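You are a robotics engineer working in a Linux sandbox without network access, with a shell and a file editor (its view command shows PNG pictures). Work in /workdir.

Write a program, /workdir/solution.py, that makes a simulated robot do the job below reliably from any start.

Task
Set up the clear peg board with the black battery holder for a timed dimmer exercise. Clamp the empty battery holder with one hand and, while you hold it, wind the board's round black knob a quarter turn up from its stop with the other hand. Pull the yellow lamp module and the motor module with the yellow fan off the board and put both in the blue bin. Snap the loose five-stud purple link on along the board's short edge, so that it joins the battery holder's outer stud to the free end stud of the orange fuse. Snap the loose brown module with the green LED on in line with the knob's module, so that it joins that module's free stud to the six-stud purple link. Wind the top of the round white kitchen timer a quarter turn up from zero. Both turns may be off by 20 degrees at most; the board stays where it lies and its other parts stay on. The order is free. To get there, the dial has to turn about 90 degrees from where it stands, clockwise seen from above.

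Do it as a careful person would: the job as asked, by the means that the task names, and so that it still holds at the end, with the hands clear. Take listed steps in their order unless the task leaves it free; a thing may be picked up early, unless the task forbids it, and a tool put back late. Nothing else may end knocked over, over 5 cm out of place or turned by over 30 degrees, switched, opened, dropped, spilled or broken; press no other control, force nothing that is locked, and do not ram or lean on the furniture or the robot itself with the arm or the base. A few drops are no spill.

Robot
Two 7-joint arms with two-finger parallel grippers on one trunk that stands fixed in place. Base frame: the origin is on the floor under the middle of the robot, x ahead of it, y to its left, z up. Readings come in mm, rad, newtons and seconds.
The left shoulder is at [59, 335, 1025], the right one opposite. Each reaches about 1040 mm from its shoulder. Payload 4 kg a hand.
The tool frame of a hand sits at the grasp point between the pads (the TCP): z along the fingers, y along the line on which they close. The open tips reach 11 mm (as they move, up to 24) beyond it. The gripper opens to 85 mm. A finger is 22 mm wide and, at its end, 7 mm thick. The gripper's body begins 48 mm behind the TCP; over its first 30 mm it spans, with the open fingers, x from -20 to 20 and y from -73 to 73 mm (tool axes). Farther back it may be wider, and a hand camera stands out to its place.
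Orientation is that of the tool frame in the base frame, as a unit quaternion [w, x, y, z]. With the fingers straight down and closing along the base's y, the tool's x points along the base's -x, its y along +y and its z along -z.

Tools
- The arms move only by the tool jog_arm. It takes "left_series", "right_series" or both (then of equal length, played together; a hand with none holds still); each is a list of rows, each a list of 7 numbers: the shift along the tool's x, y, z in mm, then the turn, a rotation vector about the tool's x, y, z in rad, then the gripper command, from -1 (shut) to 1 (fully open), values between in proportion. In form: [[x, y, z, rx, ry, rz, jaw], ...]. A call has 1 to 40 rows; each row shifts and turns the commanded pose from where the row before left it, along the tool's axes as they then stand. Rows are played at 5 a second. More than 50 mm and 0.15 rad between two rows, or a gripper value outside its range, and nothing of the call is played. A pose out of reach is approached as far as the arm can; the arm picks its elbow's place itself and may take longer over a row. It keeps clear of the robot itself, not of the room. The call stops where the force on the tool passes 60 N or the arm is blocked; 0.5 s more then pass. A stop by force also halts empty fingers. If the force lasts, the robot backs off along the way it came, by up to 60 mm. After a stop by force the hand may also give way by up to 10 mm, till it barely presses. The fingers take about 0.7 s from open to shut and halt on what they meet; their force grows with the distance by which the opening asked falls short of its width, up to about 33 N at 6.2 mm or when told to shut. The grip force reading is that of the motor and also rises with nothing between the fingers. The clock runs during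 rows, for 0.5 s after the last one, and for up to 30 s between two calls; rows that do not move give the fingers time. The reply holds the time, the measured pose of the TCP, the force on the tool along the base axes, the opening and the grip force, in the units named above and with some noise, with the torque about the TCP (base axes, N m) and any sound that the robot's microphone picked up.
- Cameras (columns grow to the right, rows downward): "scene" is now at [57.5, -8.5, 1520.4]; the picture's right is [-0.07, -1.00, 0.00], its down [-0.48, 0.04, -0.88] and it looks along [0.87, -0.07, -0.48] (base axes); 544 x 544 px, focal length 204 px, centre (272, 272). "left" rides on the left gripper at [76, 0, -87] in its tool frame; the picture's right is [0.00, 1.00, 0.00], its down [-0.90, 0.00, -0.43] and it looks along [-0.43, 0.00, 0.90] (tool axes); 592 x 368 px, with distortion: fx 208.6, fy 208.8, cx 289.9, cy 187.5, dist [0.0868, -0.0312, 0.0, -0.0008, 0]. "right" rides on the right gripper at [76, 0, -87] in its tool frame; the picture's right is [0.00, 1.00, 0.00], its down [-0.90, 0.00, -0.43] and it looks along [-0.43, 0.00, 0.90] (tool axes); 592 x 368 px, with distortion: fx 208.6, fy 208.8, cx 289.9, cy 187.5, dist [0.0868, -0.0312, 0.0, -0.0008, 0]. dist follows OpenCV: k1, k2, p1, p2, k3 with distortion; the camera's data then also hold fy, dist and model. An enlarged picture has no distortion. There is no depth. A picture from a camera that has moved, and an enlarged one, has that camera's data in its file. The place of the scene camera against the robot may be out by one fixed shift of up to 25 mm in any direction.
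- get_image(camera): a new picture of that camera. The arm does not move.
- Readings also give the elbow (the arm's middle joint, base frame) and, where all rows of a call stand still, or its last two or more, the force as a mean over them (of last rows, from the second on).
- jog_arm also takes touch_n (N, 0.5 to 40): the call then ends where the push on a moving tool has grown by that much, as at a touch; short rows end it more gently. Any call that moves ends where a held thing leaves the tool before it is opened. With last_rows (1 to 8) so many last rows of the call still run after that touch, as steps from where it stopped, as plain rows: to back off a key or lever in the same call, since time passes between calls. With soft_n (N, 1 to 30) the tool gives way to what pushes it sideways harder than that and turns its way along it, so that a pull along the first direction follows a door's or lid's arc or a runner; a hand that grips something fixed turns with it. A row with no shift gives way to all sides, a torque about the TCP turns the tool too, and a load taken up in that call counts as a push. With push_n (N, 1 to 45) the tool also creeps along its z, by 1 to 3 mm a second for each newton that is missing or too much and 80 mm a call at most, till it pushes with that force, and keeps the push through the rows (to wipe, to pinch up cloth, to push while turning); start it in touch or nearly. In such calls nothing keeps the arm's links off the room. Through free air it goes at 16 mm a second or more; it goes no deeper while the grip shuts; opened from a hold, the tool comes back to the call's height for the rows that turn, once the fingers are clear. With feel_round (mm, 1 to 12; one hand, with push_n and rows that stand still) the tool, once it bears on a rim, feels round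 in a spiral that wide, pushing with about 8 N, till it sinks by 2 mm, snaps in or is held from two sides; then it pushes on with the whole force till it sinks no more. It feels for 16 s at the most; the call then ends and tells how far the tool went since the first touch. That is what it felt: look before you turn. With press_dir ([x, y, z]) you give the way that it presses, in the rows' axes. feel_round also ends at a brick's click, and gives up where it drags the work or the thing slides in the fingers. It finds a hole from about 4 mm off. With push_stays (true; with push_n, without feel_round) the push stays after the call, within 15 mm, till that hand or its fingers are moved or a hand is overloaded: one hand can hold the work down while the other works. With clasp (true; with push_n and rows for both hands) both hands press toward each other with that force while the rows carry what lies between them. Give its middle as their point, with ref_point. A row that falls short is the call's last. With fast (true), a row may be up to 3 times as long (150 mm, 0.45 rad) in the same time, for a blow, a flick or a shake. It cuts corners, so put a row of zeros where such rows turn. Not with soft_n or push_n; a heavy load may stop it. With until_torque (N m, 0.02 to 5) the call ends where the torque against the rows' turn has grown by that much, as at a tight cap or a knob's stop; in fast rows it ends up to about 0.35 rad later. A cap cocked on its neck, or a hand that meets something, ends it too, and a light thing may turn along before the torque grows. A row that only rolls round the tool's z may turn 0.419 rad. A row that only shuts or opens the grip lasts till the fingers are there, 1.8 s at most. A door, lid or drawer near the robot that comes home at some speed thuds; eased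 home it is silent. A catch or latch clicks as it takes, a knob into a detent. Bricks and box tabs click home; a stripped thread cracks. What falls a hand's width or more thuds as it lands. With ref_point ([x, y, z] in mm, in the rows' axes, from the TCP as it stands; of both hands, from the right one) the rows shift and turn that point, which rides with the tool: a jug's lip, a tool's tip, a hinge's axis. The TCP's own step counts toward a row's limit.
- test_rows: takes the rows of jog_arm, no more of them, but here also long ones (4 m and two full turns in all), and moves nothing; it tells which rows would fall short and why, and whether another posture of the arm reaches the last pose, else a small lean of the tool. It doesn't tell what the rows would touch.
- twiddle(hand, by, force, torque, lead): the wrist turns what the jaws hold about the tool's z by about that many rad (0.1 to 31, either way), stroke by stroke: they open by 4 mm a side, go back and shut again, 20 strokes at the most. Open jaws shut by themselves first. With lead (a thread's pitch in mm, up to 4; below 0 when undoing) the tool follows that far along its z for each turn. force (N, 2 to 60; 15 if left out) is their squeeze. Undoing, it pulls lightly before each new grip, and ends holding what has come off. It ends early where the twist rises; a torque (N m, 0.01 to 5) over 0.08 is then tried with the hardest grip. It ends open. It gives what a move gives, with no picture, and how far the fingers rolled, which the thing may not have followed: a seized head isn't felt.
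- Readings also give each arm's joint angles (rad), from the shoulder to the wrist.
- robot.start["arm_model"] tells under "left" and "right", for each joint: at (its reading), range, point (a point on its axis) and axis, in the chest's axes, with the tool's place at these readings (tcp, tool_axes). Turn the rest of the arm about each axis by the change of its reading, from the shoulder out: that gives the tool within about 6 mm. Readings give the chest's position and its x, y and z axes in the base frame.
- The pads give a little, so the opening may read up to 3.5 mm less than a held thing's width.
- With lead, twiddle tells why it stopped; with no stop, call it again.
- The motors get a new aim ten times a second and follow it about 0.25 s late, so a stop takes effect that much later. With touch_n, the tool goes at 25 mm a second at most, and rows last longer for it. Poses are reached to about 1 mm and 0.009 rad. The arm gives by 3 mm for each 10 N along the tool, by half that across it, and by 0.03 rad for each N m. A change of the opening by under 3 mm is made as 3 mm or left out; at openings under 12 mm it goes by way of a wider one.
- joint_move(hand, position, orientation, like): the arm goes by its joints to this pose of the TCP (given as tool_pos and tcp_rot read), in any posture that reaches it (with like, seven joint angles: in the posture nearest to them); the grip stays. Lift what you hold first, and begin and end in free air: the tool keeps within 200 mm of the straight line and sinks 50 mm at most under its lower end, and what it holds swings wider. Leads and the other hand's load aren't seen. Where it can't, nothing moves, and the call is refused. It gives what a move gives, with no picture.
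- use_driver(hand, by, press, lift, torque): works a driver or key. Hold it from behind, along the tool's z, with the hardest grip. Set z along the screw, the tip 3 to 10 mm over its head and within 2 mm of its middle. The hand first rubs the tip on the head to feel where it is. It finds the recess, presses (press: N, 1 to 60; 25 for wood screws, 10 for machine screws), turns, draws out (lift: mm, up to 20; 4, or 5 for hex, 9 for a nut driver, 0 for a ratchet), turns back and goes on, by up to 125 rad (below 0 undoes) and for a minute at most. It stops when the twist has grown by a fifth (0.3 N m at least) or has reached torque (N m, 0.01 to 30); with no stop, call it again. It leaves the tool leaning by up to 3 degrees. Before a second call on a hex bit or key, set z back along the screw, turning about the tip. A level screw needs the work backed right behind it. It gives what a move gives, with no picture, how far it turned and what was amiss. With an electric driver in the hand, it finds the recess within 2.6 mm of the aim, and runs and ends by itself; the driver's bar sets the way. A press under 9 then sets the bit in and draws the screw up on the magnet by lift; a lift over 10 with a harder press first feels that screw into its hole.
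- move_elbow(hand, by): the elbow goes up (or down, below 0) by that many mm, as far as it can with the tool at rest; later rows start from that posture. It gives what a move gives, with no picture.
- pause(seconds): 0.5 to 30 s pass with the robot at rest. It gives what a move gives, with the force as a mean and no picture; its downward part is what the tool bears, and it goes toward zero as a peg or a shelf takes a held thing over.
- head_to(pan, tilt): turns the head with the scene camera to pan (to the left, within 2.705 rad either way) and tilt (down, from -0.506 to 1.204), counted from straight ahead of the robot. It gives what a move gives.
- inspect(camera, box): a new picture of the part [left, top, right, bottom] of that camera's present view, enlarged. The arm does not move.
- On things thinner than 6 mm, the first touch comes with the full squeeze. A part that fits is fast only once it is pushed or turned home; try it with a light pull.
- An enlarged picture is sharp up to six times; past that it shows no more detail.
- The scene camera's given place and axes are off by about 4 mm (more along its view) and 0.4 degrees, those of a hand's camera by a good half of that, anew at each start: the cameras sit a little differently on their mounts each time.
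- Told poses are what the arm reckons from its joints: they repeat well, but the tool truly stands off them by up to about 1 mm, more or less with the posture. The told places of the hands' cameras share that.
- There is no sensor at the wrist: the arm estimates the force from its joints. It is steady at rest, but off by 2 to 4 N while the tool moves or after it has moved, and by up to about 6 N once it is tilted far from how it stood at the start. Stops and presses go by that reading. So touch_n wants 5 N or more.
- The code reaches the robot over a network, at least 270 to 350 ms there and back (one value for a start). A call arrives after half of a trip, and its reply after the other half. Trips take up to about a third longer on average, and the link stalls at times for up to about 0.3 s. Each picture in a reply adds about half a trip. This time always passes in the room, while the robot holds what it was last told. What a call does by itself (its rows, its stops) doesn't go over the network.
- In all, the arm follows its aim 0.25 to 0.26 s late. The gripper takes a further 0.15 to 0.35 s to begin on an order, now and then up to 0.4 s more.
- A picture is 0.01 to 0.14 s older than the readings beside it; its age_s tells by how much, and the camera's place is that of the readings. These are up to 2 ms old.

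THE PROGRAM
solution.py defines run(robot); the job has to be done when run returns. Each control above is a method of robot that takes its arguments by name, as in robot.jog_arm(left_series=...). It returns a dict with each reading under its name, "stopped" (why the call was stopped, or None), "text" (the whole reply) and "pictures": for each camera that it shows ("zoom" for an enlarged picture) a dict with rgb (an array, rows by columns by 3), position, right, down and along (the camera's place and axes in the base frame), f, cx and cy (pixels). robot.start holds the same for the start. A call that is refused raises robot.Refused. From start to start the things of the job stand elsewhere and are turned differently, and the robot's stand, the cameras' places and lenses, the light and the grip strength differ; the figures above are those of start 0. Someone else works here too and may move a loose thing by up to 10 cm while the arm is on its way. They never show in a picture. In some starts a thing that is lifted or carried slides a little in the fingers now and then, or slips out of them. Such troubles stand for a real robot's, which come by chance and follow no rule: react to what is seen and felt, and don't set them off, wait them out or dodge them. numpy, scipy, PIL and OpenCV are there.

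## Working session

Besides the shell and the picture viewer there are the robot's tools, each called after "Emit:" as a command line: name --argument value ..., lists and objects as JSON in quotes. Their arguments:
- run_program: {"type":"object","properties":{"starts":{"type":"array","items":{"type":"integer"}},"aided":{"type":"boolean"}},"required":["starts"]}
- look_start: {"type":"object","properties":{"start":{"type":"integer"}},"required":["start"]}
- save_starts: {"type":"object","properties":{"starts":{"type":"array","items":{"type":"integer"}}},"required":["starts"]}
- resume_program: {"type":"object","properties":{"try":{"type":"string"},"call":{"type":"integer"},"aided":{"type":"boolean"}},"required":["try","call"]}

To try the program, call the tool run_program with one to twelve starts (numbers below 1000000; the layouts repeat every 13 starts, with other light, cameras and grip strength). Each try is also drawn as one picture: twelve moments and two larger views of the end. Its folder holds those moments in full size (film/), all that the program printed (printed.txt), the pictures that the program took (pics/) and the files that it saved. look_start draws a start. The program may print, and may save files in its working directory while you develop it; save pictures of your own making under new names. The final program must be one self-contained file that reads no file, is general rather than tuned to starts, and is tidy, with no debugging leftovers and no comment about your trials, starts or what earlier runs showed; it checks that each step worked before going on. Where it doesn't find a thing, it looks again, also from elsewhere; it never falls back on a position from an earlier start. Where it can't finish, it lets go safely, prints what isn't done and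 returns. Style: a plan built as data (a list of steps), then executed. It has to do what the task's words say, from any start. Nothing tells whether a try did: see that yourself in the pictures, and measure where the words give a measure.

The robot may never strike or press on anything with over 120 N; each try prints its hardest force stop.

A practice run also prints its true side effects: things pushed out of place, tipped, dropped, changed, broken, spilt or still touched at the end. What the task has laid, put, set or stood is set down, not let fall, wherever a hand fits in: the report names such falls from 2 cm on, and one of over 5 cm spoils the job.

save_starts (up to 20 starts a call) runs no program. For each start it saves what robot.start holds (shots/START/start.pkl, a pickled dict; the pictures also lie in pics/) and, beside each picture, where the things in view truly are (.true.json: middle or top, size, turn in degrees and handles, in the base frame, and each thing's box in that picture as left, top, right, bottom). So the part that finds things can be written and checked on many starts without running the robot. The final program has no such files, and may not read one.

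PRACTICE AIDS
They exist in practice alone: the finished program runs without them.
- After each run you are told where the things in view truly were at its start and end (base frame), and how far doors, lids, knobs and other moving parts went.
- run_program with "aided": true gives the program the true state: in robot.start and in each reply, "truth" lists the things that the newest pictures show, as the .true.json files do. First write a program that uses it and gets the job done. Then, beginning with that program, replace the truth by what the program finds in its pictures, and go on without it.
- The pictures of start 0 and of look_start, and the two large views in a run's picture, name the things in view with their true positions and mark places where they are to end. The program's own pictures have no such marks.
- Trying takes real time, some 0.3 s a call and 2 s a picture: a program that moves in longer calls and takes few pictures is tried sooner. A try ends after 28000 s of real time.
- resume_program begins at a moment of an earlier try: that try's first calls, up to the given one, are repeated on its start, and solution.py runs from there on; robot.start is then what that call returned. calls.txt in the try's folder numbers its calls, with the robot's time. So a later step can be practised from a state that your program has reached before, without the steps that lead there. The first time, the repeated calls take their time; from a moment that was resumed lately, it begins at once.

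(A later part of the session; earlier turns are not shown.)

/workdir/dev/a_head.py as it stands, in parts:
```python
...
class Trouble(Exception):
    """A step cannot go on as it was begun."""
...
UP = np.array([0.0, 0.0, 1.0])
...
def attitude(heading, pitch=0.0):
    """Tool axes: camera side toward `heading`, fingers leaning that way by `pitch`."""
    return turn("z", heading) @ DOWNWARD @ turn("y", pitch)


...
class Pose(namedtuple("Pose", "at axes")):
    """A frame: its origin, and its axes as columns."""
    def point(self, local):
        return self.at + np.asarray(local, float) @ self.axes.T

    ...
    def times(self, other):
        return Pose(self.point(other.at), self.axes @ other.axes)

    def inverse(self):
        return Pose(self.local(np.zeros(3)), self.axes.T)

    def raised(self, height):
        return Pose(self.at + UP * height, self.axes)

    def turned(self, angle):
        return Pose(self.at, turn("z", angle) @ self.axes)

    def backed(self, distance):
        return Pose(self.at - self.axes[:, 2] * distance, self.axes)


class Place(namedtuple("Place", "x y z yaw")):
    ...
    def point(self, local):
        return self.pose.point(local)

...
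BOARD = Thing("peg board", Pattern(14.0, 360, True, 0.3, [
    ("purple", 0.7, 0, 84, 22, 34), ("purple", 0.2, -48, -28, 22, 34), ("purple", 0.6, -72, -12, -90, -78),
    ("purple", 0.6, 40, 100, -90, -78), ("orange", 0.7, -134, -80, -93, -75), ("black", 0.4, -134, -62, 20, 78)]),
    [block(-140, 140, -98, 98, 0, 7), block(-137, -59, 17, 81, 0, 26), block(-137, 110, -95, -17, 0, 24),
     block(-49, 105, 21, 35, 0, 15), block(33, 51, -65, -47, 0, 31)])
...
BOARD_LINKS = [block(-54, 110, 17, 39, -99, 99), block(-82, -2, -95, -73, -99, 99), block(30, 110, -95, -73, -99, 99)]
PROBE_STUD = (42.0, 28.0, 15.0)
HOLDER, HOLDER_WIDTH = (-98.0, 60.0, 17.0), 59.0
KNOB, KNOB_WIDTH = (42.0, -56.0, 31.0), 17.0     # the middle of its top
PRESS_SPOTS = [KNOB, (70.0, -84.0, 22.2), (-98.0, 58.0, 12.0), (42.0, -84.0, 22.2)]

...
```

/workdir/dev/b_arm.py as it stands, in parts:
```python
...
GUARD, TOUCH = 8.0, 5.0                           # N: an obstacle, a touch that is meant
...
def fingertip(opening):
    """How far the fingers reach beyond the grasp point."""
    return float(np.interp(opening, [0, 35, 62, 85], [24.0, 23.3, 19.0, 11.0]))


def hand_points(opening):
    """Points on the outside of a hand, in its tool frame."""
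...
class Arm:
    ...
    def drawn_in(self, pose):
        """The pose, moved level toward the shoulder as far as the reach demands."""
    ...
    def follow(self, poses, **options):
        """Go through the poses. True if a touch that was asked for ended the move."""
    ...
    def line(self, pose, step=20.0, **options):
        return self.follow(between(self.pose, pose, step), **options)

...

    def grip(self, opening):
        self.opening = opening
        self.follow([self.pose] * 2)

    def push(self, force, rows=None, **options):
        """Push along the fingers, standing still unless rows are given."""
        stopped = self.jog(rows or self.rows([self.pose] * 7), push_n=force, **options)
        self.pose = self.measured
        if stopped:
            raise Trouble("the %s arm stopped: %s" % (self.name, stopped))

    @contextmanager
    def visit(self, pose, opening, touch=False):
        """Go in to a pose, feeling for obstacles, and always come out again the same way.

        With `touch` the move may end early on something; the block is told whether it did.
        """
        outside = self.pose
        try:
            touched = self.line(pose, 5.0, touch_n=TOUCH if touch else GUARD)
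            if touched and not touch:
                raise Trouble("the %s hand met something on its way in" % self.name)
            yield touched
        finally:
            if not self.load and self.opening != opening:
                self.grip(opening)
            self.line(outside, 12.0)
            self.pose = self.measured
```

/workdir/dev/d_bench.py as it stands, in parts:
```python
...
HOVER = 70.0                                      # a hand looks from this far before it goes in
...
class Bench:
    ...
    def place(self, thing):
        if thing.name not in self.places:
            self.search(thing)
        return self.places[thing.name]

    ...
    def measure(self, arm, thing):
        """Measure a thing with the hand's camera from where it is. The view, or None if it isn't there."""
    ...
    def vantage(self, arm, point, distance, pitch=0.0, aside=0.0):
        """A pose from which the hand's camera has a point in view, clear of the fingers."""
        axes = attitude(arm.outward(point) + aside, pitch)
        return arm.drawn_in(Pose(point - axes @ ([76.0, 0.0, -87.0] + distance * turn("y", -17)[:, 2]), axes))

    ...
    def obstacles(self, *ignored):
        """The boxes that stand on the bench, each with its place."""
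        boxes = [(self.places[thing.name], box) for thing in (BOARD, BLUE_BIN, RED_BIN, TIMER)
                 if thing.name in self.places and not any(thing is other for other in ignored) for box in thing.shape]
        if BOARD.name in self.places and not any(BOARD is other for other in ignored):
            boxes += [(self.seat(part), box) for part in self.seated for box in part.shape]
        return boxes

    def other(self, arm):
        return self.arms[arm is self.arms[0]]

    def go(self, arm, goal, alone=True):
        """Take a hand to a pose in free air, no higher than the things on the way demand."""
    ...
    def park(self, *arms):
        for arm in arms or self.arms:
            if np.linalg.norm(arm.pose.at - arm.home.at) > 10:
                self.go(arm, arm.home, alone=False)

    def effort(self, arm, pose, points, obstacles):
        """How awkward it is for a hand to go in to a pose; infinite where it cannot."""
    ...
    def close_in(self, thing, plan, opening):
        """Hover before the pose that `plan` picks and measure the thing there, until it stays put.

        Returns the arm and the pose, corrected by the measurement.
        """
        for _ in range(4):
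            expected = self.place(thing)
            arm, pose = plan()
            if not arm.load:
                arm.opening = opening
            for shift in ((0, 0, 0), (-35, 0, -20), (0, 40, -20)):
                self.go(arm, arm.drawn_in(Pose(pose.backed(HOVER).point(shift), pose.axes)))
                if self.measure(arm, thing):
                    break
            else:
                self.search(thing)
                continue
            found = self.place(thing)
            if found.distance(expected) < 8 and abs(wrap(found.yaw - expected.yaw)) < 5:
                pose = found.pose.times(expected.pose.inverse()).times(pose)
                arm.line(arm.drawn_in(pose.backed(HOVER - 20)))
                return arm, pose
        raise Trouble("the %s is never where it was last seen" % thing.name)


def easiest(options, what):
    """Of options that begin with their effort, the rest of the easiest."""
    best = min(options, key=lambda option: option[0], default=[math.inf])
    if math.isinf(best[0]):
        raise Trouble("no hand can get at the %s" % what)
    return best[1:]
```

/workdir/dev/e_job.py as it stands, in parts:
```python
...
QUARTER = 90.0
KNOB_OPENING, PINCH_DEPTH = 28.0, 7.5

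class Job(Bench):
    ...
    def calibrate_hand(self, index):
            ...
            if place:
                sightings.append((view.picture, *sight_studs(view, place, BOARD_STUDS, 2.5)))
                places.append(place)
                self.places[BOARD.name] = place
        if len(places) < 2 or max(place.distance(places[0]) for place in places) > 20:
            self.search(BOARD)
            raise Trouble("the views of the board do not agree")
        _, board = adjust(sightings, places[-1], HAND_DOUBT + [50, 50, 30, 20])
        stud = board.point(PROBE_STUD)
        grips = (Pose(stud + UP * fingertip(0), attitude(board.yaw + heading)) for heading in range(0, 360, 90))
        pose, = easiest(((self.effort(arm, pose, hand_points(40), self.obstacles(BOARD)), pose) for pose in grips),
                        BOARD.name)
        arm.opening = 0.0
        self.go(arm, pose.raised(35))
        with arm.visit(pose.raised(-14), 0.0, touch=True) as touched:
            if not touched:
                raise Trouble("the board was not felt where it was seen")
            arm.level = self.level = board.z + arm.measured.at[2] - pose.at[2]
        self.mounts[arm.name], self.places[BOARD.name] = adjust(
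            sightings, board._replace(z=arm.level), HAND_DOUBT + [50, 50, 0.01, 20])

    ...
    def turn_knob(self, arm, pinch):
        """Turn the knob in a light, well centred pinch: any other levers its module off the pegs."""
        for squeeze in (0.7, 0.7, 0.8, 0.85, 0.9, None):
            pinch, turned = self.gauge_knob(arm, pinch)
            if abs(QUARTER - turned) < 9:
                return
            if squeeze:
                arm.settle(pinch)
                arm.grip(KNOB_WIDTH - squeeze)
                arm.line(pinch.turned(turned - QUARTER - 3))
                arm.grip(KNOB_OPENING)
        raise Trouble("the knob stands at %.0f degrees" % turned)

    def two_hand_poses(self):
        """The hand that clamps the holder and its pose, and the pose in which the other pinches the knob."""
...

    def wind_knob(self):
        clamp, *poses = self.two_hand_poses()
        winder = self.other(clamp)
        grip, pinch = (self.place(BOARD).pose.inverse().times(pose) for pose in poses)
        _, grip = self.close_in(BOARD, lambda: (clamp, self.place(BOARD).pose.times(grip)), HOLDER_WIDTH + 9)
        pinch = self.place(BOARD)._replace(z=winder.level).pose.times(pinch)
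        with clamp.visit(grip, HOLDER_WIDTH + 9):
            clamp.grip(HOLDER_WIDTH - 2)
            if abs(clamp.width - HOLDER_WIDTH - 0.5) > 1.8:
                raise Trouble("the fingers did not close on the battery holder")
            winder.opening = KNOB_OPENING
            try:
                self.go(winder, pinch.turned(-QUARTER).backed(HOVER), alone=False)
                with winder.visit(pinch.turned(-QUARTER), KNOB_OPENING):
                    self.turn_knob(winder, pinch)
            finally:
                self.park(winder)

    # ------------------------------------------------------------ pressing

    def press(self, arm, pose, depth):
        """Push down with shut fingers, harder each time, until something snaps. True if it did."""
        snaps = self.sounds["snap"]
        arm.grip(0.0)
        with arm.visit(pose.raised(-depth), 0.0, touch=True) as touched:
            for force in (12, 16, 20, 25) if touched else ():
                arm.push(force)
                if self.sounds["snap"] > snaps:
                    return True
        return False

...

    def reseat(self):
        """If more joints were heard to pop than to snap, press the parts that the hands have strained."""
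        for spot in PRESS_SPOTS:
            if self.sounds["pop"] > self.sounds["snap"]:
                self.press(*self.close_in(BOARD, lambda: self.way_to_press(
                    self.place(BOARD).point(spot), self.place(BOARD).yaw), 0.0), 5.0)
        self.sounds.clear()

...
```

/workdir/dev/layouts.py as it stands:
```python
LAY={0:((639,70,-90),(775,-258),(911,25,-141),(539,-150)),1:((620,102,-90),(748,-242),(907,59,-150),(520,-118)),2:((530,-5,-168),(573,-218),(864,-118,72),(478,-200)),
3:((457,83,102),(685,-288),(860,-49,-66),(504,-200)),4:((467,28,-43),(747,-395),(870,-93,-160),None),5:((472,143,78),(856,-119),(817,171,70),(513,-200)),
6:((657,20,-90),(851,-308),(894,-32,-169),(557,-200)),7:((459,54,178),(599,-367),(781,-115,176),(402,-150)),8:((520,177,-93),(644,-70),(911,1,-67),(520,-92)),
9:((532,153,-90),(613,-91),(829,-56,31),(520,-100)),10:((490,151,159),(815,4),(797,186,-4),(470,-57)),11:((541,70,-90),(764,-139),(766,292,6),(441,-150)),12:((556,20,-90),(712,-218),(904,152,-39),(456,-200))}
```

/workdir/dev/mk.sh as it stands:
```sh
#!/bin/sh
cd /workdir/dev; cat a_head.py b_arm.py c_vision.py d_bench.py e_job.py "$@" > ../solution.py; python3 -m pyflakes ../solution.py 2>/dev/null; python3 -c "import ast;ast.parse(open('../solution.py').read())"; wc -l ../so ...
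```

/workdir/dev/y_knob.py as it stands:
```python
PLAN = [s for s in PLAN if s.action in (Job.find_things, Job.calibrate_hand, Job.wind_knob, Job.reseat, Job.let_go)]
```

```bash
cd /workdir/runs; sort 046_start33/log.txt | tr -s ' ' | cut -c1-150
```

```text
57 0 at [ 0.1 12. 0.5] tilt [0. 0.16] yaw 0.49 d [-0.1 0. 0.2 0.3 -0.2 0.3 0.02 0.04 0.01] g 20
57 0 at [ 0.2 11.7 -0.7] tilt [ 0.16 -0. ] yaw -0.65 d [ 0. -0.1 0.3 -0.4 0.3 0.1 -0.07 0.02 0. ] g 20
57 0 at [ 0.5 11.4 -0.7] tilt [-0.01 -0.32] yaw -0.16 d [ 0.1 0.5 0.2 0.2 -0.1 -0.1 0. 0. -0.08] g 20
57 0 at [ 0.5 12. -0.5] tilt [ 0.16 -0. ] yaw 0.32 d [ 0. -0.1 0.2 0.2 -0.2 0. 0.02 0.05 -0.02] g 20
57 0 at [ 0.6 12.8 -0.7] tilt [0.08 0.08] yaw 0.16 d [-0.1 -0.1 0.2 -0.1 -0.1 0.1 -0.04 -0.01 -0.02] g 20
57 0 at [ 1.2 12.3 0.2] tilt [-0.08 0.08] yaw 0.49 d [ 0. 0. 0.1 0.3 0.1 0.2 0. 0.06 -0.02] g 20
57 0 C at [ 0.6 11.8 -0.3] tilt [-0. -0.16] yaw -0.32 d [ 0.2 0.3 0.2 -0.2 0. -0.7 -0.07 -0.14 -0.17] g 20
57 0 C at [ 0.7 12.3 -0.7] tilt [-0.08 -0.08] yaw 0.32 d [-0.4 0.1 0.4 0.9 -0.1 -1. 0.17 0.08 0.05] g 21
57 4.5 at [ 0.2 13.2 4.8] tilt [0.08 0.08] yaw 0.16 d [ 0. -0.1 0.1 0. 0. 0.1 0. -0.01 -0.01] g 20
57 4.5 at [ 0.3 11.8 4.4] tilt [0.08 0.08] yaw 0.65 d [ 0. 0. 0.2 0.2 0. 0.3 -0.02 0.05 0. ] g 20
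57 4.5 at [ 0.8 12.2 4.5] tilt [-0. 0.] yaw -0.32 d [ 0. 0. 0.2 -0.2 -0.3 0.3 0.04 -0.05 0. ] g 21
57 4.5 at [ 1. 12.1 3.6] tilt [0. 0.16] yaw -0.49 d [ 0.5 0.2 1.3 0.2 0.4 2.3 -0.11 -0.03 0.03] g 20
57 4.5 at [-0.1 12.6 4.2] tilt [-0.16 0. ] yaw -0.41 d [ 0.1 -0.5 0.1 -0.1 0.1 0. -0.03 -0.01 -0.03] g 20
57 4.5 at [-0.7 12.5 3.8] tilt [ 0.16 -0. ] yaw 0.32 d [ 0.3 -0.1 0.3 0.2 0.3 0.4 -0.05 -0.01 -0.06] g 20
57 4.5 C at [-0.3 12.1 4. ] tilt [-0.24 0.09] yaw -0.16 d [ 0. 0.1 0.2 -0.3 0.4 0.9 0.08 -0.03 0. ] g 19
57 4.5 O at [ 1.3 11.6 4.7] tilt [0. 0.16] yaw -0.16 d [-0.1 0.1 0.1 0.6 0.8 0.7 -0.02 0.1 0.05] g 20
58.2 0 at [ 0. 12.2 -0.5] tilt [0.41 0.07] yaw -0.16 d [ 0. -0.1 0.1 0.5 -0.5 0.3 0.02 0.08 -0.02] g 2
58.2 0 at [ 0.1 12.4 0. ] tilt [-0.32 0.01] yaw 0.32 d [ 0.1 -0.1 0.1 0. 0.1 0.2 -0.03 -0.06 -0.02] g 2
58.2 0 at [ 0.1 12.8 0.1] tilt [0. 0.16] yaw 0.49 d [-0.1 -0.5 -0.2 0.5 -0.8 -0.3 0.01 0.12 0.09] g 2
58.2 0 at [ 0.7 12.9 -0.2] tilt [0.08 0.08] yaw -0.32 d [-0.2 0. 0. -0.7 -0.1 0.3 -0.02 0. -0.03] g 2
58.2 0 at [ 1. 11.7 1.1] tilt [-0.01 -0.32] yaw -0.16 d [ 0. 0.1 -0.1 0.3 -0.1 0.2 0.02 0.05 0.02] g 2
58.2 0 at [ 1.1 12.2 -1. ] tilt [0. 0.16] yaw 0.32 d [ 0. 0. -0.1 -0.1 -0.1 0.1 0. -0.02 0.01] g 2
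58.2 0 at [-0.1 12.1 -0.6] tilt [ 0.16 -0. ] yaw 0.32 d [ 0. 0. 0. 0.2 0.3 0.2 0. -0.08 -0.03] g 2
58.2 0 C at [-0.2 12.2 0.7] tilt [-0.41 -0.07] yaw 0.00 d [ 0. 0.1 -0.1 -0.2 -0.1 0.1 0.02 -0.04 0. ] g 2
58.2 4.5 at [ 0. 11.4 4.3] tilt [-0.08 0.08] yaw -0.00 d [ 0. 0. -0.1 0. 0.1 0.1 0.04 0. -0.03] g 2
58.2 4.5 at [ 0.2 11.3 4.6] tilt [-0.08 -0.08] yaw 0.32 d [-0.1 0. 0. 0.1 -0.1 0.2 0.01 0.05 -0.02] g 3
58.2 4.5 at [ 0.6 12.4 5.7] tilt [-0.17 -0.32] yaw 0.65 d [ 0.1 0. 0.1 0.7 -0.2 0.4 0.05 0.03 -0.01] g 2
58.2 4.5 at [ 0.8 11. 4.1] tilt [-0.16 0. ] yaw 0.65 d [ 0. -0.1 0. 0.2 -1.1 0.4 0.1 -0.07 -0.06] g 2
58.2 4.5 at [ 0.8 11.9 3.8] tilt [0.01 0.32] yaw -0.16 d [ 0. -0.1 0.1 -0.1 -0.1 0.4 -0.02 -0.06 0. ] g 2
58.2 4.5 at [-0.5 12.1 4. ] tilt [0.08 0.08] yaw 0.16 d [0.1 0. 0.1 0.3 0.1 0.2 0.03 0. 0.02] g 2
58.2 4.5 at [-0.8 12.1 4.1] tilt [-0. 0.] yaw -0.32 d [ 0.2 0. 0.2 0.3 -0.3 -0.2 0.02 -0.07 -0.06] g 2
58.2 4.5 C at [ 0.8 11. 4.2] tilt [-0. 0.] yaw -0.32 d [ 0.1 1. 0.4 -0.3 -0.3 -0.8 0.08 -0.07 0. ] g 2
step 0 at [ 0.3 11.5 -0.8] tilt [0.57 0.07] yaw -0.49 d [ 0. 0. 0.1 -0.2 -0.2 0.4 0.01 -0.03 -0.03] g 18
step 0 at [ 0.5 12.9 -0.7] tilt [0.09 0.24] yaw -0.32 d [ 0.1 0. 0.1 -0.1 -0.1 0.3 -0.04 -0.02 0.03] g 18
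step 0 at [ 0.5 13. 0.1] tilt [0. 0.16] yaw -0.16 d [ 0. -0.2 0.1 0.2 0. 0.3 0. 0.03 0.05] g 18
step 0 at [ 0.6 11.1 0.6] tilt [-0.16 0. ] yaw -0.41 d [-0.1 0.1 0.1 -0.2 0.1 0.4 0. 0.01 0.02] g 18
step 0 at [ 1.2 11.2 -0.8] tilt [-0. 0.] yaw 0.40 d [-0.2 0.1 0.3 0. 0.8 0.1 -0.11 0.02 -0.02] g 18
step 0 at [ 1.3 11.6 0.4] tilt [ 0.16 -0. ] yaw -0.16 d [-0.1 0.1 0.2 0. 0. 0.4 0.01 0. 0. ] g 18
step 0 at [ 1.6 12.6 0.6] tilt [-0.32 0.01] yaw 0.49 d [-0.1 0.1 0.1 0. 0. 0.1 0.06 0. -0.04] g 18
step 0 at [-0.2 10.8 -1. ] tilt [0. 0.16] yaw -0.16 d [ 0.2 0.1 0.4 0.2 -0.2 0.1 -0.02 -0.05 -0.05] g 18
step 4.5 at [ 0.7 12.1 4.2] tilt [-0.08 0.08] yaw 0.49 d [-0.1 0.1 0.1 -0.1 0.1 0.3 -0.03 0.03 -0.03] g 17
step 4.5 at [ 0.7 12.8 4.2] tilt [-0.4 0.09] yaw 0.16 d [-0.2 0. 0.3 -0.4 0.2 0.3 -0.02 0.07 -0.01] g 18
step 4.5 at [ 1. 12.2 3.8] tilt [ 0.16 -0. ] yaw -0.16 d [-0.1 0. 0.1 0. 0.1 0.2 0.01 0.01 0. ] g 20
step 4.5 at [ 1.1 11.2 4. ] tilt [-0. -0.16] yaw -0.81 d [-0.1 0. 0.4 -0.5 -0.1 -0.1 0.04 -0.07 0. ] g 17
step 4.5 at [ 1.1 12.8 4.2] tilt [-0.08 -0.08] yaw 0.32 d [ 0. 0. 0.1 -0.1 0. 0.2 0. 0.01 -0.01] g 18
step 4.5 at [ 1.1 12.9 4.3] tilt [0. 0.16] yaw 0.32 d [ 0. -0.1 0.4 -0.1 -0.1 0.4 -0.01 0. -0.01] g 18
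step 4.5 at [ 1.3 11.9 5. ] tilt [-0.32 0.01] yaw -0.16 d [-0.1 0.1 0. -0.2 -0.1 0.5 0.03 0. 0.04] g 18
step 4.5 at [-0.7 12.9 5.2] tilt [-0.09 -0.24] yaw 0.16 d [ 0.1 0. 0.2 -0.1 -0.1 0.2 0. -0.05 0. ] g 19
```

```bash
cd /workdir/runs; grep -n "MEASURE\|SURVEY" 036_start28/log.txt | cut -c1-150 | head -14; sed -n 54,60p 036_start28/log.txt | cut -c1-120; cat /tmp/p1.py
```

```text
4: 10  13.8 SURVEY {'peg board': array([ 516.5,  -22.5,  900. , -168. ]), 'blue bin': array([ 857. , -138.5,  900. ,   72. ]), 'red bin': array([ 883.
22: 31  81.6 MEASURE r peg board ok [ 529.9   -4.1  899.3 -167.6] truth None
55: 62 152.1 MEASURE r peg board FAILED [ 529.9   -4.1  899.3 -167.6] truth None
57: 64 155.0 MEASURE r peg board FAILED [ 529.9   -4.1  899.3 -167.6] truth None
59: 66 157.7 MEASURE r peg board FAILED [ 529.9   -4.1  899.3 -167.6] truth None
61: 73 163.7 SURVEY {'peg board': array([ 516.5,  -22.5,  899.3, -168. ])}
63: 75 173.1 MEASURE r peg board FAILED [ 516.5  -22.5  899.3 -168. ] truth None
65: 77 175.9 MEASURE r peg board FAILED [ 516.5  -22.5  899.3 -168. ] truth None
67: 79 178.7 MEASURE r peg board FAILED [ 516.5  -22.5  899.3 -168. ] truth None
69: 86 184.6 SURVEY {'peg board': array([ 516.5,  -22.5,  899.3, -168. ])}
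71: 88 193.7 MEASURE r peg board FAILED [ 516.5  -22.5  899.3 -168. ] truth None
73: 90 196.4 MEASURE r peg board FAILED [ 516.5  -22.5  899.3 -168. ] truth None
75: 92 199.4 MEASURE r peg board FAILED [ 516.5  -22.5  899.3 -168. ] truth None
77: 99 205.3 SURVEY {'peg board': array([ 516.5,  -22.5,  899.3, -168. ])}
 61 152.1   jog r n=27  p=[ 638.8  -42.  1004.4] F=[-0.2 -1.3 -1.1] w=68.7 g=0 q7=1.30  
 62 152.1 MEASURE r peg board FAILED [ 529.9   -4.1  899.3 -167.6] truth None
 63 155.0   jog r n=4  p=[ 645.7  -75.2 1026.1] F=[ 0.  -0.5 -0.4] w=68.7 g=0 q7=1.35  
 64 155.0 MEASURE r peg board FAILED [ 529.9   -4.1  899.3 -167.6] truth None
 65 157.7   jog r n=3  p=[ 652.4  -45.4 1023.9] F=[ 0.1 -1.4 -1.4] w=68.7 g=0 q7=1.33  
 66 157.7 MEASURE r peg board FAILED [ 529.9   -4.1  899.3 -167.6] truth None
 67 163.7   jog r n=19  p=[ 298.6 -470.2 1179.8] F=[ 0.8 -0.8  0.2] w=68.7 g=0 q7=0.48  
import sys,pickle,time; sys.path.insert(0,'/workdir'); sys.path.insert(0,'/workdir/dev')
from solution import *
from layouts import LAY
np.set_printoptions(precision=1,suppress=True,linewidth=200)
class R: start=pickle.load(open('/workdir/shots/0/start.pkl','rb'))
def mk(k):
    j=Job(R); b,t,n,l=LAY[k]
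    j.places={BOARD.name:Place(b[0],b[1],900,b[2]),BLUE_BIN.name:Place(n[0],n[1],900,n[2]),TIMER.name:Place(*t,900,0)}
    j.bin_contents=np.array([(x,y,11) for x in range(-36,37,12) for y in (46,58,87)],float)
    return j
if __name__=='__main__':
  for k in range(13):
    j=mk(k); o=[]
    for arm in j.arms:
        for part in (LAMP,FAN):
            seat=j.seat(part)
            poses=[Pose(seat.point([0,27.*e,5.5]),attitude(seat.yaw+90*e,-25.)).backed(23.5) for e in (1,-1)]
            ef=[j.effort(arm,p,hand_points(32),j.obstacles(BOARD)) for p in poses]; t=time.time()
            c,a,b=j.way_into_bin(arm,part,poses[0].inverse().times(seat.pose)); low=b.times(poses[0].inverse().times(seat.pose)).point(np.vstack(part.shape))[:,2].min()-904
            o.append('%s%s %4.0f %4.0f c%5.1f fall%4.1f'%(arm.name[0],part.name[0],*ef,c,low))
    print(k,' | '.join(o),'%.1fs'%(time.time()-t),flush=True)
```

```bash
cd /workdir/dev; python3 - <<'E'
def sub(f,a,b):
    s=open(f).read(); assert s.count(a)==1,(f,a,s.count(a)); open(f,'w').write(s.replace(a,b))
sub('a_head.py','PROBE_STUD = (42.0, 28.0, 15.0)\nHOLDER, HOLDER_WIDTH = (-98.0, 60.0, 17.0), 59.0','PROBE_STUDS = [(42.0, 28.0, 15.0), (-42.0, -84.0, 22.2), (70.0, -84.0, 22.2)]\nHOLDER, HOLDER_WIDTH = (-98.0, 49.0, 19.0), 59.0')
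sub('a_head.py','PRESS_SPOTS = [KNOB, (70.0, -84.0, 22.2), (-98.0, 58.0, 12.0), (42.0, -84.0, 22.2)]','PRESS_SPOTS = [(-98.0, 28.0, 12.0), KNOB, (70.0, -84.0, 22.2), (42.0, -84.0, 22.2)]')
sub('d_bench.py','''            for shift in ((0, 0, 0), (-35, 0, -20), (0, 40, -20)):
                self.go(arm, arm.drawn_in(Pose(pose.backed(HOVER).point(shift), pose.axes)))
                if self.measure(arm, thing):
''','''            hovers = [arm.drawn_in(Pose(pose.point([x, 0, z]), pose.axes)) for x, z in ((0, -HOVER), (-35, -HOVER - 20))]
            for viewpoint in hovers + [self.vantage(arm, expected.pose.at, 250.0, aside=aside) for aside in (0, 50)]:
                self.go(arm, viewpoint)
                if self.measure(arm, thing):
''')
sub('d_bench.py','                arm.line(arm.drawn_in(pose.backed(HOVER - 20)))\n','''                if viewpoint is not hovers[0]:
                    self.go(arm, hovers[0])
                arm.line(arm.drawn_in(pose.backed(HOVER - 20)))
''')
sub('e_job.py','''        stud = board.point(PROBE_STUD)
        grips = (Pose(stud + UP * fingertip(0), attitude(board.yaw + heading)) for heading in range(0, 360, 90))
        pose, = easiest(((self.effort(arm, pose, hand_points(40), self.obstacles(BOARD)), pose) for pose in grips),
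                        BOARD.name)
''','''        probes = [(stud[2], Pose(board.point(stud), attitude(board.yaw + heading)).backed(fingertip(0)))
                  for stud in PROBE_STUDS for heading in range(0, 360, 90)]
        pose, = easiest(((self.effort(arm, pose, hand_points(40), self.obstacles(BOARD)) + height, pose)
                         for height, pose in probes), BOARD.name)
''')
sub('e_job.py','''                arm.grip(KNOB_WIDTH - squeeze)
''','''                arm.grip(KNOB_WIDTH + 2.6, KNOB_WIDTH - squeeze)
''')
sub('b_arm.py','''    def grip(self, opening):
        self.opening = opening
        self.follow([self.pose] * 2)
''','''    def grip(self, *openings):
        """Take the fingers to each opening in turn: a halt just short of a thing spares it the jolt."""
        for self.opening in openings:
            self.follow([self.pose] * 2)
''')
s=open('e_job.py').read()
a=s.index('    def wind_knob(self):'); b=s.index('    # ------------------------------------------------------------ pressing')
s=s[:a]+'''    @contextmanager
    def clamping(self, arm):
        """Hold the battery holder, about which the open fingers stand."""
        try:
            arm.grip(HOLDER_WIDTH + 0.2, HOLDER_WIDTH - 3)
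            if abs(arm.width - HOLDER_WIDTH) > 2:
                raise Trouble("the fingers did not close on the battery holder")
            if self.loosened():
                raise Trouble("the battery holder has come loose")
            yield
        finally:
            arm.grip(HOLDER_OPENING)

    def wind_knob(self):
        """Both hands go in before the clamp shuts, since an arm on its way shakes the other."""
        self.reseat()
        clamp, *poses = self.two_hand_poses()
        winder = self.other(clamp)
        grip, pinch = (self.place(BOARD).pose.inverse().times(pose) for pose in poses)
        _, grip = self.close_in(BOARD, lambda: (clamp, self.place(BOARD).pose.times(grip)), HOLDER_OPENING)
        pinch = self.place(BOARD)._replace(z=winder.level).pose.times(pinch)
        winder.opening = KNOB_OPENING
        with clamp.visit(grip, HOLDER_OPENING):
            try:
                self.go(winder, pinch.turned(-QUARTER).backed(HOVER), alone=False)
                with winder.visit(pinch.turned(-QUARTER), KNOB_OPENING), self.clamping(clamp):
                    self.turn_knob(winder, pinch)
            finally:
                self.park(winder)

'''+s[b:]
s=s.replace('KNOB_OPENING, PINCH_DEPTH = 28.0, 7.5','HOLDER_OPENING, KNOB_OPENING, PINCH_DEPTH = 67.0, 28.0, 7.5')
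s=s.replace('''    def reseat(self):
        """If more joints were heard to pop than to snap, press the parts that the hands have strained."""
        for spot in PRESS_SPOTS:
            if self.sounds["pop"] > self.sounds["snap"]:
''','''    def loosened(self):
        """Whether more joints were heard to pop than to snap."""
        return self.sounds["pop"] > self.sounds["snap"]

    def reseat(self):
        """Press the parts that the hands have strained, until none is loose."""
        for spot in PRESS_SPOTS:
            if self.loosened():
''')
s=s.replace('''        with arm.visit(pose.raised(-depth), 0.0, touch=True) as touched:
            for force in (12, 16, 20, 25) if touched else ():
''','''        with arm.visit(pose.raised(4), 0.0):
            touched = arm.line(pose.raised(-depth), 1.0, touch_n=TOUCH)
            for force in (14, 18, 24) if touched else ():
''')
open('e_job.py','w').write(s)
E
./mk.sh y_knob.py z_debug.py
```

```text
1478 ../solution.py
```

Emit:
run_program --starts '[26,28,30,33]'

```text
start 26: the program ran to its end; ended at 148 s after 61 calls; force stops 0; side effects: none; picture: runs/047_start26/film.png
truly, at the start (base frame, mm): battery holder middle [688.0, 168.0, 915.0], turned -90.0 degrees; dimmer knob middle [583.0, 28.0, 924.0], turned to 0.0 degrees (shut 0.0, open 270.0); lamp module middle [639.0, 84.0, 928.0], turned -90.0 degrees; spares bin middle [911.0, 25.0, 962.0], turned -141.0 degrees; fan motor middle [639.0, -28.0, 929.0], turned -90.0 degrees; practice board middle [639.0, 70.0, 904.0], turned -90.0 degrees; dial middle [775.0, -258.0, 948.0], turned to 0.0 degrees (shut 0.0, open 355.0); green led module middle [539.0, -150.0, 906.0], turned 0.0 degrees; magnifying glass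 middle [548.0, 680.0, 909.0], turned -80.0 degrees; medium link middle [555.0, 0.0, 917.0], turned -90.0 degrees; fan key middle [583.0, -28.0, 920.0], slid to -0.0 (shut 0.0, open 3.0); push key module middle [583.0, -28.0, 911.0], turned -90.0 degrees; fan middle [639.0, -28.0, 950.0], turned to -0.0 degrees (shut 0.0, open 360.0); dimmer module middle [583.0, 28.0, 911.0], turned -90.0 degrees; battery middle [595.0, -278.0, 911.0], turned 0.0 degrees
truly, at the end (base frame, mm): battery holder middle [687.0, 168.0, 915.0], turned -90.0 degrees; dimmer knob middle [583.0, 28.0, 924.0], turned to 92.6 degrees (shut 0.0, open 270.0); lamp module middle [639.0, 84.0, 928.0], turned -90.0 degrees; spares bin middle [911.0, 25.0, 962.0], turned -141.0 degrees; fan motor middle [639.0, -28.0, 929.0], turned -90.0 degrees; practice board middle [639.0, 70.0, 904.0], turned -90.0 degrees; dial middle [775.0, -258.0, 948.0], turned to 0.0 degrees (shut 0.0, open 355.0); battery middle [589.0, -392.0, 911.0], turned -4.0 degrees; magnifying glass middle [548.0, 680.0, 909.0], turned -80.0 degrees; battery middle [605.0, -354.0, 911.0], turned 2.0 degrees; battery tray middle [597.0, -335.0, 910.0], turned 0.0 degrees; battery middle [604.0, -316.0, 911.0], turned 2.0 degrees; microfibre cloth middle [604.0, -616.0, 903.0], its own corners [[433.0, -452.0, 903.0], [442.0, -776.0, 904.0], [765.0, -773.0, 903.0], [756.0, -450.0, 905.0]], 100% lying open; battery middle [595.0, -278.0, 911.0], turned 0.0 degrees
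truly, parts that move: dimmer knob turns from 0 (shut) to 270 (open) degrees: 0 at the start, 0 to 92.7 on the way, 92.6 at the end; dial turns from 0 (shut) to 355 (open) degrees: 0 at the start, 0 to 0 on the way, 0 at the end; fan key slides from 0 (shut) to 3 (open) mm: -0 at the start, -0 to -0 on the way, -0 at the end; fan turns from 0 (shut) to 360 (open) degrees: -0 at the start, -0 to -0 on the way, -0 at the end; lamp switch slides from 0 (shut) to 6 (open) mm: 0 at the start, 0 to 0 on the way, 0 at the end; front bay spring slides from 0 (shut) to 3 (open) mm: -0 at the start, -0 to -0 on the way, -0 at the end; back bay spring slides from 0 (shut) to 3 (open) mm: -0 at the start, -0 to -0 on the way, -0 at the end
148 All steps are done.
sounds []

start 28: the program ran to its end; ended at 173 s after 72 calls; force stops 0; side effects: none; picture: runs/047_start28/film.png
truly, at the start (base frame, mm): battery holder middle [636.0, -31.0, 915.0], turned -168.0 degrees; dimmer knob middle [477.0, 41.0, 924.0], turned to 0.0 degrees (shut 0.0, open 270.0); lamp module middle [544.0, -2.0, 928.0], turned -168.0 degrees; spares bin middle [864.0, -118.0, 962.0], turned 72.0 degrees; fan motor middle [434.0, -26.0, 929.0], turned -168.0 degrees; practice board middle [530.0, -5.0, 904.0], turned -168.0 degrees; dial middle [573.0, -218.0, 948.0], turned to 0.0 degrees (shut 0.0, open 355.0); fan middle [434.0, -26.0, 950.0], turned to -0.0 degrees (shut 0.0, open 360.0); medium link middle [444.0, 62.0, 917.0], turned -168.0 degrees; fan key middle [422.0, 29.0, 920.0], slid to -0.0 (shut 0.0, open 3.0); push key module middle [422.0, 29.0, 911.0], turned -168.0 degrees; dimmer module middle [477.0, 41.0, 911.0], turned -168.0 degrees; green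 led module middle [478.0, -200.0, 906.0], turned 0.0 degrees; medium link middle [553.0, 86.0, 917.0], turned -168.0 degrees; lamp switch module middle [532.0, 53.0, 910.0], turned -168.0 degrees; six-stud link middle [509.0, -38.0, 910.0], turned -168.0 degrees
truly, at the end (base frame, mm): battery holder middle [637.0, -32.0, 915.0], turned -167.0 degrees; dimmer knob middle [477.0, 41.0, 924.0], turned to 93.4 degrees (shut 0.0, open 270.0); lamp module middle [544.0, -2.0, 928.0], turned -168.0 degrees; spares bin middle [864.0, -118.0, 962.0], turned 72.0 degrees; fan motor middle [435.0, -26.0, 929.0], turned -168.0 degrees; practice board middle [530.0, -5.0, 904.0], turned -168.0 degrees; dial middle [573.0, -218.0, 948.0], turned to 0.0 degrees (shut 0.0, open 355.0); battery middle [528.0, -442.0, 911.0], turned -4.0 degrees; magnifying glass middle [498.0, 630.0, 909.0], turned -80.0 degrees; battery middle [544.0, -404.0, 911.0], turned 2.0 degrees; battery tray middle [536.0, -385.0, 910.0], turned 0.0 degrees; battery middle [543.0, -366.0, 911.0], turned 2.0 degrees; battery middle [534.0, -328.0, 911.0], turned 0.0 degrees; microfibre cloth middle [554.0, -666.0, 903.0], its own corners [[383.0, -502.0, 903.0], [392.0, -826.0, 904.0], [715.0, -823.0, 903.0], [706.0, -500.0, 905.0]], 100% lying open; green led module middle [478.0, -200.0, 906.0], turned 0.0 degrees
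truly, parts that move: dimmer knob turns from 0 (shut) to 270 (open) degrees: 0 at the start, 0 to 93.4 on the way, 93.4 at the end; dial turns from 0 (shut) to 355 (open) degrees: 0 at the start, 0 to 0 on the way, 0 at the end; fan turns from 0 (shut) to 360 (open) degrees: -0 at the start, -0 to -0 on the way, -0 at the end; fan key slides from 0 (shut) to 3 (open) mm: -0 at the start, -0 to -0 on the way, -0 at the end; lamp switch slides from 0 (shut) to 6 (open) mm: 0 at the start, 0 to 0 on the way, 0 at the end; front bay spring slides from 0 (shut) to 3 (open) mm: -0 at the start, -0 to -0 on the way, -0 at the end; back bay spring slides from 0 (shut) to 3 (open) mm: -0 at the start, -0 to -0 on the way, -0 at the end
172 All steps are done.
sounds [('127.3', 'pop'), ('165.5', 'snap')]

start 30: the program ran to its end; ended at 225 s after 100 calls; force stops 0; side effects: none; picture: runs/047_start30/film.png
truly, at the start (base frame, mm): battery holder middle [429.0, 131.0, 915.0], turned -44.0 degrees; dimmer knob middle [459.0, -42.0, 924.0], turned to 0.0 degrees (shut 0.0, open 270.0); lamp module middle [457.0, 38.0, 928.0], turned -43.0 degrees; spares bin middle [870.0, -93.0, 962.0], turned -160.0 degrees; fan motor middle [538.0, -39.0, 929.0], turned -43.0 degrees; practice board middle [467.0, 28.0, 904.0], turned -43.0 degrees; dial middle [747.0, -395.0, 948.0], turned to 0.0 degrees (shut 0.0, open 355.0); fuse module middle [338.0, 35.0, 910.0], turned -43.0 degrees; medium link middle [379.0, -4.0, 917.0], turned -43.0 degrees; medium link middle [460.0, -81.0, 917.0], turned -43.0 degrees; lamp switch module middle [418.0, -3.0, 910.0], turned -43.0 degrees; fan key middle [500.0, -80.0, 920.0], slid to -0.0 (shut 0.0,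 open 3.0); dimmer module middle [459.0, -42.0, 911.0], turned -43.0 degrees; six-stud link middle [507.0, 29.0, 910.0], turned -43.0 degrees; push key module middle [500.0, -80.0, 911.0], turned -43.0 degrees; fan middle [538.0, -39.0, 950.0], turned to -0.0 degrees (shut 0.0, open 360.0)
truly, at the end (base frame, mm): battery holder middle [430.0, 130.0, 915.0], turned -44.0 degrees; dimmer knob middle [460.0, -42.0, 924.0], turned to 90.2 degrees (shut 0.0, open 270.0); lamp module middle [458.0, 37.0, 928.0], turned -44.0 degrees; spares bin middle [870.0, -93.0, 962.0], turned -160.0 degrees; fan motor middle [539.0, -40.0, 929.0], turned -44.0 degrees; practice board middle [468.0, 27.0, 904.0], turned -44.0 degrees; dial middle [747.0, -395.0, 948.0], turned to 0.0 degrees (shut 0.0, open 355.0); magnifying glass middle [448.0, 580.0, 909.0], turned -80.0 degrees; battery middle [581.0, -492.0, 911.0], turned -4.0 degrees; battery middle [597.0, -454.0, 911.0], turned 2.0 degrees; battery tray middle [589.0, -435.0, 910.0], turned 0.0 degrees; battery middle [596.0, -416.0, 911.0], turned 2.0 degrees; battery middle [587.0, -378.0, 911.0], turned 0.0 degrees; green led module middle [531.0, -250.0, 906.0], turned 0.0 degrees; microfibre cloth middle [504.0, -716.0, 903.0], its own corners [[333.0, -552.0, 903.0], [342.0, -876.0, 904.0], [665.0, -873.0, 903.0], [656.0, -550.0, 905.0]], 100% lying open
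truly, parts that move: dimmer knob turns from 0 (shut) to 270 (open) degrees: 0 at the start, 0 to 90.3 on the way, 90.2 at the end; dial turns from 0 (shut) to 355 (open) degrees: 0 at the start, 0 to 0 on the way, 0 at the end; fan key slides from 0 (shut) to 3 (open) mm: -0 at the start, -0 to -0 on the way, -0 at the end; fan turns from 0 (shut) to 360 (open) degrees: -0 at the start, -0 to -0 on the way, 0 at the end; front bay spring slides from 0 (shut) to 3 (open) mm: -0 at the start, -0 to -0 on the way, -0 at the end; lamp switch slides from 0 (shut) to 6 (open) mm: 0 at the start, 0 to 0 on the way, 0 at the end; back bay spring slides from 0 (shut) to 3 (open) mm: -0 at the start, -0 to -0 on the way, -0 at the end
224 All steps are done.
sounds [('127.8', 'pop, pop'), ('181.5', 'snap'), ('183.7', 'pop'), ('198.5', 'snap'), ('217.6', 'snap')]

start 33: the program ran to its end; ended at 211 s after 87 calls; force stops 0; side effects: none; picture: runs/047_start33/film.png
truly, at the start (base frame, mm): battery holder middle [555.0, 1.0, 915.0], turned 177.0 degrees; dimmer knob middle [419.0, 112.0, 924.0], turned to 0.0 degrees (shut 0.0, open 270.0); lamp module middle [473.0, 53.0, 928.0], turned 178.0 degrees; spares bin middle [781.0, -115.0, 962.0], turned 176.0 degrees; fan motor middle [361.0, 58.0, 929.0], turned 178.0 degrees; practice board middle [459.0, 54.0, 904.0], turned 178.0 degrees; dial middle [599.0, -367.0, 948.0], turned to 0.0 degrees (shut 0.0, open 355.0); fan middle [361.0, 58.0, 950.0], turned to -0.0 degrees (shut 0.0, open 360.0); fan key middle [364.0, 114.0, 920.0], slid to -0.0 (shut 0.0, open 3.0); medium link middle [393.0, 141.0, 917.0], turned 178.0 degrees; push key module middle [364.0, 114.0, 911.0], turned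 178.0 degrees; green led module middle [402.0, -150.0, 906.0], turned 0.0 degrees; dimmer module middle [419.0, 112.0, 911.0], turned 178.0 degrees; lamp switch module middle [475.0, 109.0, 910.0], turned 178.0 degrees; six-stud link middle [430.0, 27.0, 910.0], turned 178.0 degrees; medium link middle [505.0, 136.0, 917.0], turned 178.0 degrees
truly, at the end (base frame, mm): battery holder middle [556.0, 1.0, 915.0], turned 177.0 degrees; dimmer knob middle [421.0, 112.0, 924.0], turned to 89.3 degrees (shut 0.0, open 270.0); lamp module middle [474.0, 53.0, 928.0], turned 178.0 degrees; spares bin middle [781.0, -115.0, 962.0], turned 176.0 degrees; fan motor middle [362.0, 58.0, 929.0], turned 178.0 degrees; practice board middle [460.0, 54.0, 904.0], turned 178.0 degrees; dial middle [599.0, -367.0, 948.0], turned to 0.0 degrees (shut 0.0, open 355.0); battery middle [452.0, -392.0, 911.0], turned -4.0 degrees; battery middle [468.0, -354.0, 911.0], turned 2.0 degrees; battery tray middle [460.0, -335.0, 910.0], turned 0.0 degrees; battery middle [467.0, -316.0, 911.0], turned 2.0 degrees; magnifying glass middle [448.0, 680.0, 909.0], turned -80.0 degrees; battery middle [458.0, -278.0, 911.0], turned 0.0 degrees; microfibre cloth middle [504.0, -616.0, 903.0], its own corners [[333.0, -452.0, 903.0], [342.0, -776.0, 904.0], [665.0, -773.0, 903.0], [656.0, -450.0, 905.0]], 100% lying open; five-stud link middle [532.0, 280.0, 905.0], turned 0.0 degrees; kitchen timer middle [599.0, -367.0, 917.0], turned -70.0 degrees
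truly, parts that move: dimmer knob turns from 0 (shut) to 270 (open) degrees: 0 at the start, 0 to 89.5 on the way, 89.3 at the end; dial turns from 0 (shut) to 355 (open) degrees: 0 at the start, 0 to 0 on the way, 0 at the end; fan turns from 0 (shut) to 360 (open) degrees: -0 at the start, -0 to -0 on the way, 0 at the end; fan key slides from 0 (shut) to 3 (open) mm: -0 at the start, -0 to -0 on the way, -0 at the end; lamp switch slides from 0 (shut) to 6 (open) mm: 0 at the start, 0 to 0 on the way, 0 at the end; front bay spring slides from 0 (shut) to 3 (open) mm: -0 at the start, -0 to -0 on the way, -0 at the end; back bay spring slides from 0 (shut) to 3 (open) mm: -0 at the start, -0 to -0 on the way, -0 at the end
211 All steps are done.
sounds [('125.0', 'pop, pop, pop'), ('167.1', 'snap'), ('181.0', 'snap'), ('203.3', 'snap')]
```

```bash
cd /workdir/runs; for s in 26 28 30 33; do echo "=== $s"; sed -n '/== clamp/,/== press/p' 047_start$s/log.txt | grep -A9 -B1 -m1 GAUGE | cut -c1-150 | tr -s ' '; sed -n '/== clamp/,/== press/p' 047_start$s/log.txt | grep  GAUGE | tail -1; done
```

```text
=== 26
 44 111.4 SIGHT_KNOB (([582.51, 29.12, 930.6], 0), None)
 44 111.4 GAUGE_KNOB ([582.61, 28.56, 946.76], -0.09114897093250818)
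 45 114.1 jog r n=6 p=[583.2 28.7 945.9] F=[-0.8 -0.6 0.9] w=28.1 g=0 q7=-0.67 
 46 116.1 jog r n=6 p=[582.9 28.6 946.1] F=[-1.7 -0.9 1. ] w=28.1 g=0 q7=-0.67 
 47 117.7 jog r n=2 p=[582.9 28.6 946.2] F=[-1.6 -0.9 1. ] w=20.1 g=0 q7=-0.67 
 48 119.3 jog r n=2 p=[582.9 28.4 946.2] F=[-1.8 -1.5 0.9] w=16.7 g=3 q7=-0.67 
 49 122.8 jog r n=13 p=[583.1 28.3 946.2] F=[ 0. -1.6 -0.1] w=16.7 g=3 q7=-2.16 
 50 124.3 jog r n=2 p=[583. 28.3 946.3] F=[-0.4 -1.3 0.4] w=27.7 g=0 q7=-2.16 
 51 125.3 jog r n=1 p=[583. 28.3 946.2] F=[-0.5 -1.1 2.2] w=27.7 g=0 q7=-2.11 
 52 125.3 SIGHT_KNOB (([583.11, 28.52, 930.6], 94), None)
 53 128.3 jog r n=7 p=[583.2 28.3 946.2] F=[-0.7 0. 0.4] w=27.7 g=0 q7=-1.38 
 56 131.1 GAUGE_KNOB ([582.53, 28.56, 946.76], 93.90885102906748)
=== 28
 43 108.3 SIGHT_KNOB (([476.38, 41.23, 930.7], 2), None)
 43 108.3 GAUGE_KNOB ([476.46, 40.87, 946.86], 0.33544077563564656)
 44 111.1 jog l n=6 p=[476.4 41.3 947.3] F=[ 0.6 -0.8 -0.2] w=27.9 g=0 q7=1.05 
 45 113.1 jog l n=6 p=[476. 41.6 947. ] F=[ 0.6 -0.9 0.4] w=27.9 g=0 q7=1.05 
 46 115.1 jog l n=6 p=[476.6 41.7 947.1] F=[ 1.1 -0.3 1.2] w=27.9 g=0 q7=1.05 
 47 117.1 jog l n=6 p=[476.6 41.8 947.4] F=[ 1. -1.9 1. ] w=27.9 g=0 q7=1.05 
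 48 119.1 jog l n=6 p=[476.6 41.8 947.1] F=[ 0.6 -1.4 2. ] w=27.9 g=0 q7=1.05 
 49 120.5 jog l n=2 p=[476.6 41.8 947.2] F=[ 0.8 -1.4 2.2] w=20.1 g=0 q7=1.05 
 50 122.3 jog l n=2 p=[477.1 41.8 947.4] F=[ 2.7 -1.4 1.9] w=17.1 g=3 q7=1.05 
 51 125.7 jog l n=13 p=[477. 41.3 947.5] F=[ 2.2 -0.9 -1.8] w=17.1 g=4 q7=2.47 
 52 127.3 jog l n=2 p=[476.2 41.5 947.3] F=[-1.4 0.4 -0.6] w=27.9 g=0 q7=2.48 ['heard: pop']
 58 134.0 GAUGE_KNOB ([476.68, 41.05, 946.86], 94.33544077563567)
=== 30
 44 110.6 SIGHT_KNOB (([458.71, -42.26, 929.3], 0), None)
 44 110.6 GAUGE_KNOB ([458.99, -42.33, 945.46], 0.4286371164971783)
 45 113.4 jog r n=6 p=[458.6 -41.8 945. ] F=[ 0.1 -0.5 0.3] w=28.0 g=0 q7=-0.28 
 46 115.4 jog r n=6 p=[458.6 -41.8 944.9] F=[ 0.4 -1.1 0.2] w=28.0 g=0 q7=-0.28 
 47 117.4 jog r n=6 p=[458.7 -41.8 944.7] F=[ 0.4 -1.6 0.5] w=28.0 g=0 q7=-0.28 
 48 119.5 jog r n=6 p=[458.6 -41.9 944.9] F=[ 0.7 -1. -0.1] w=28.0 g=0 q7=-0.28 
 49 121.5 jog r n=6 p=[458.8 -41.6 944.9] F=[ 0.9 -1.3 -0.7] w=28.0 g=0 q7=-0.28 
 50 123.1 jog r n=2 p=[458.9 -41.6 944.9] F=[ 1. -1.4 -0.6] w=20.0 g=0 q7=-0.28 
 51 124.3 jog r n=2 p=[459. -41.9 945. ] F=[ 1.1 -1.9 -0.6] w=17.2 g=4 q7=-0.28 
 52 127.8 jog r n=13 p=[458.6 -41.6 944.9] F=[ 2.2 -1.2 -1.2] w=17.2 g=4 q7=-1.71 ['heard: pop, pop']
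 53 129.4 jog r n=2 p=[458.6 -41.6 944.9] F=[ 2.1 -1.3 -1.1] w=28.0 g=0 q7=-1.71 
 59 136.4 GAUGE_KNOB ([458.91, -41.36, 945.46], 94.42863711649719)
=== 33
 44 115.3 SIGHT_KNOB (([420.76, 110.85, 930.5], 4), None)
 44 115.3 GAUGE_KNOB ([420.77, 111.15, 946.66], 1.5975206826214787)
 45 118.2 jog l n=6 p=[420.7 110.8 947.4] F=[-0.9 -1.3 0.1] w=27.9 g=0 q7=1.11 
 46 119.7 jog l n=2 p=[420.7 110.7 947.5] F=[-0.9 -1.1 0.1] w=20.0 g=0 q7=1.11 
 47 121.5 jog l n=2 p=[420.1 110.9 947.3] F=[-0.7 -1.2 0.5] w=17.2 g=3 q7=1.11 
 48 125.0 jog l n=13 p=[420.2 110.6 947.2] F=[0.3 0.2 1. ] w=17.2 g=3 q7=2.55 ['heard: pop, pop, pop']
 49 126.7 jog l n=2 p=[420.2 110.5 947.2] F=[ 0.8 -0.7 0.6] w=27.6 g=0 q7=2.55 
 50 127.8 jog l n=1 p=[420.1 110.1 947.2] F=[0.1 0.3 0.8] w=27.6 g=0 q7=2.53 
 51 127.8 SIGHT_KNOB (([420.91, 110.1, 930.5], 92), None)
 52 130.8 jog l n=7 p=[419.7 110.4 947.3] F=[ 0.4 -1.1 -0.6] w=27.6 g=0 q7=1.82 
 53 130.8 SIGHT_KNOB (([421.21, 109.8, 930.5], 92), None)
 55 133.9 GAUGE_KNOB ([421.31, 110.15, 946.66], 91.59752068262148)
```

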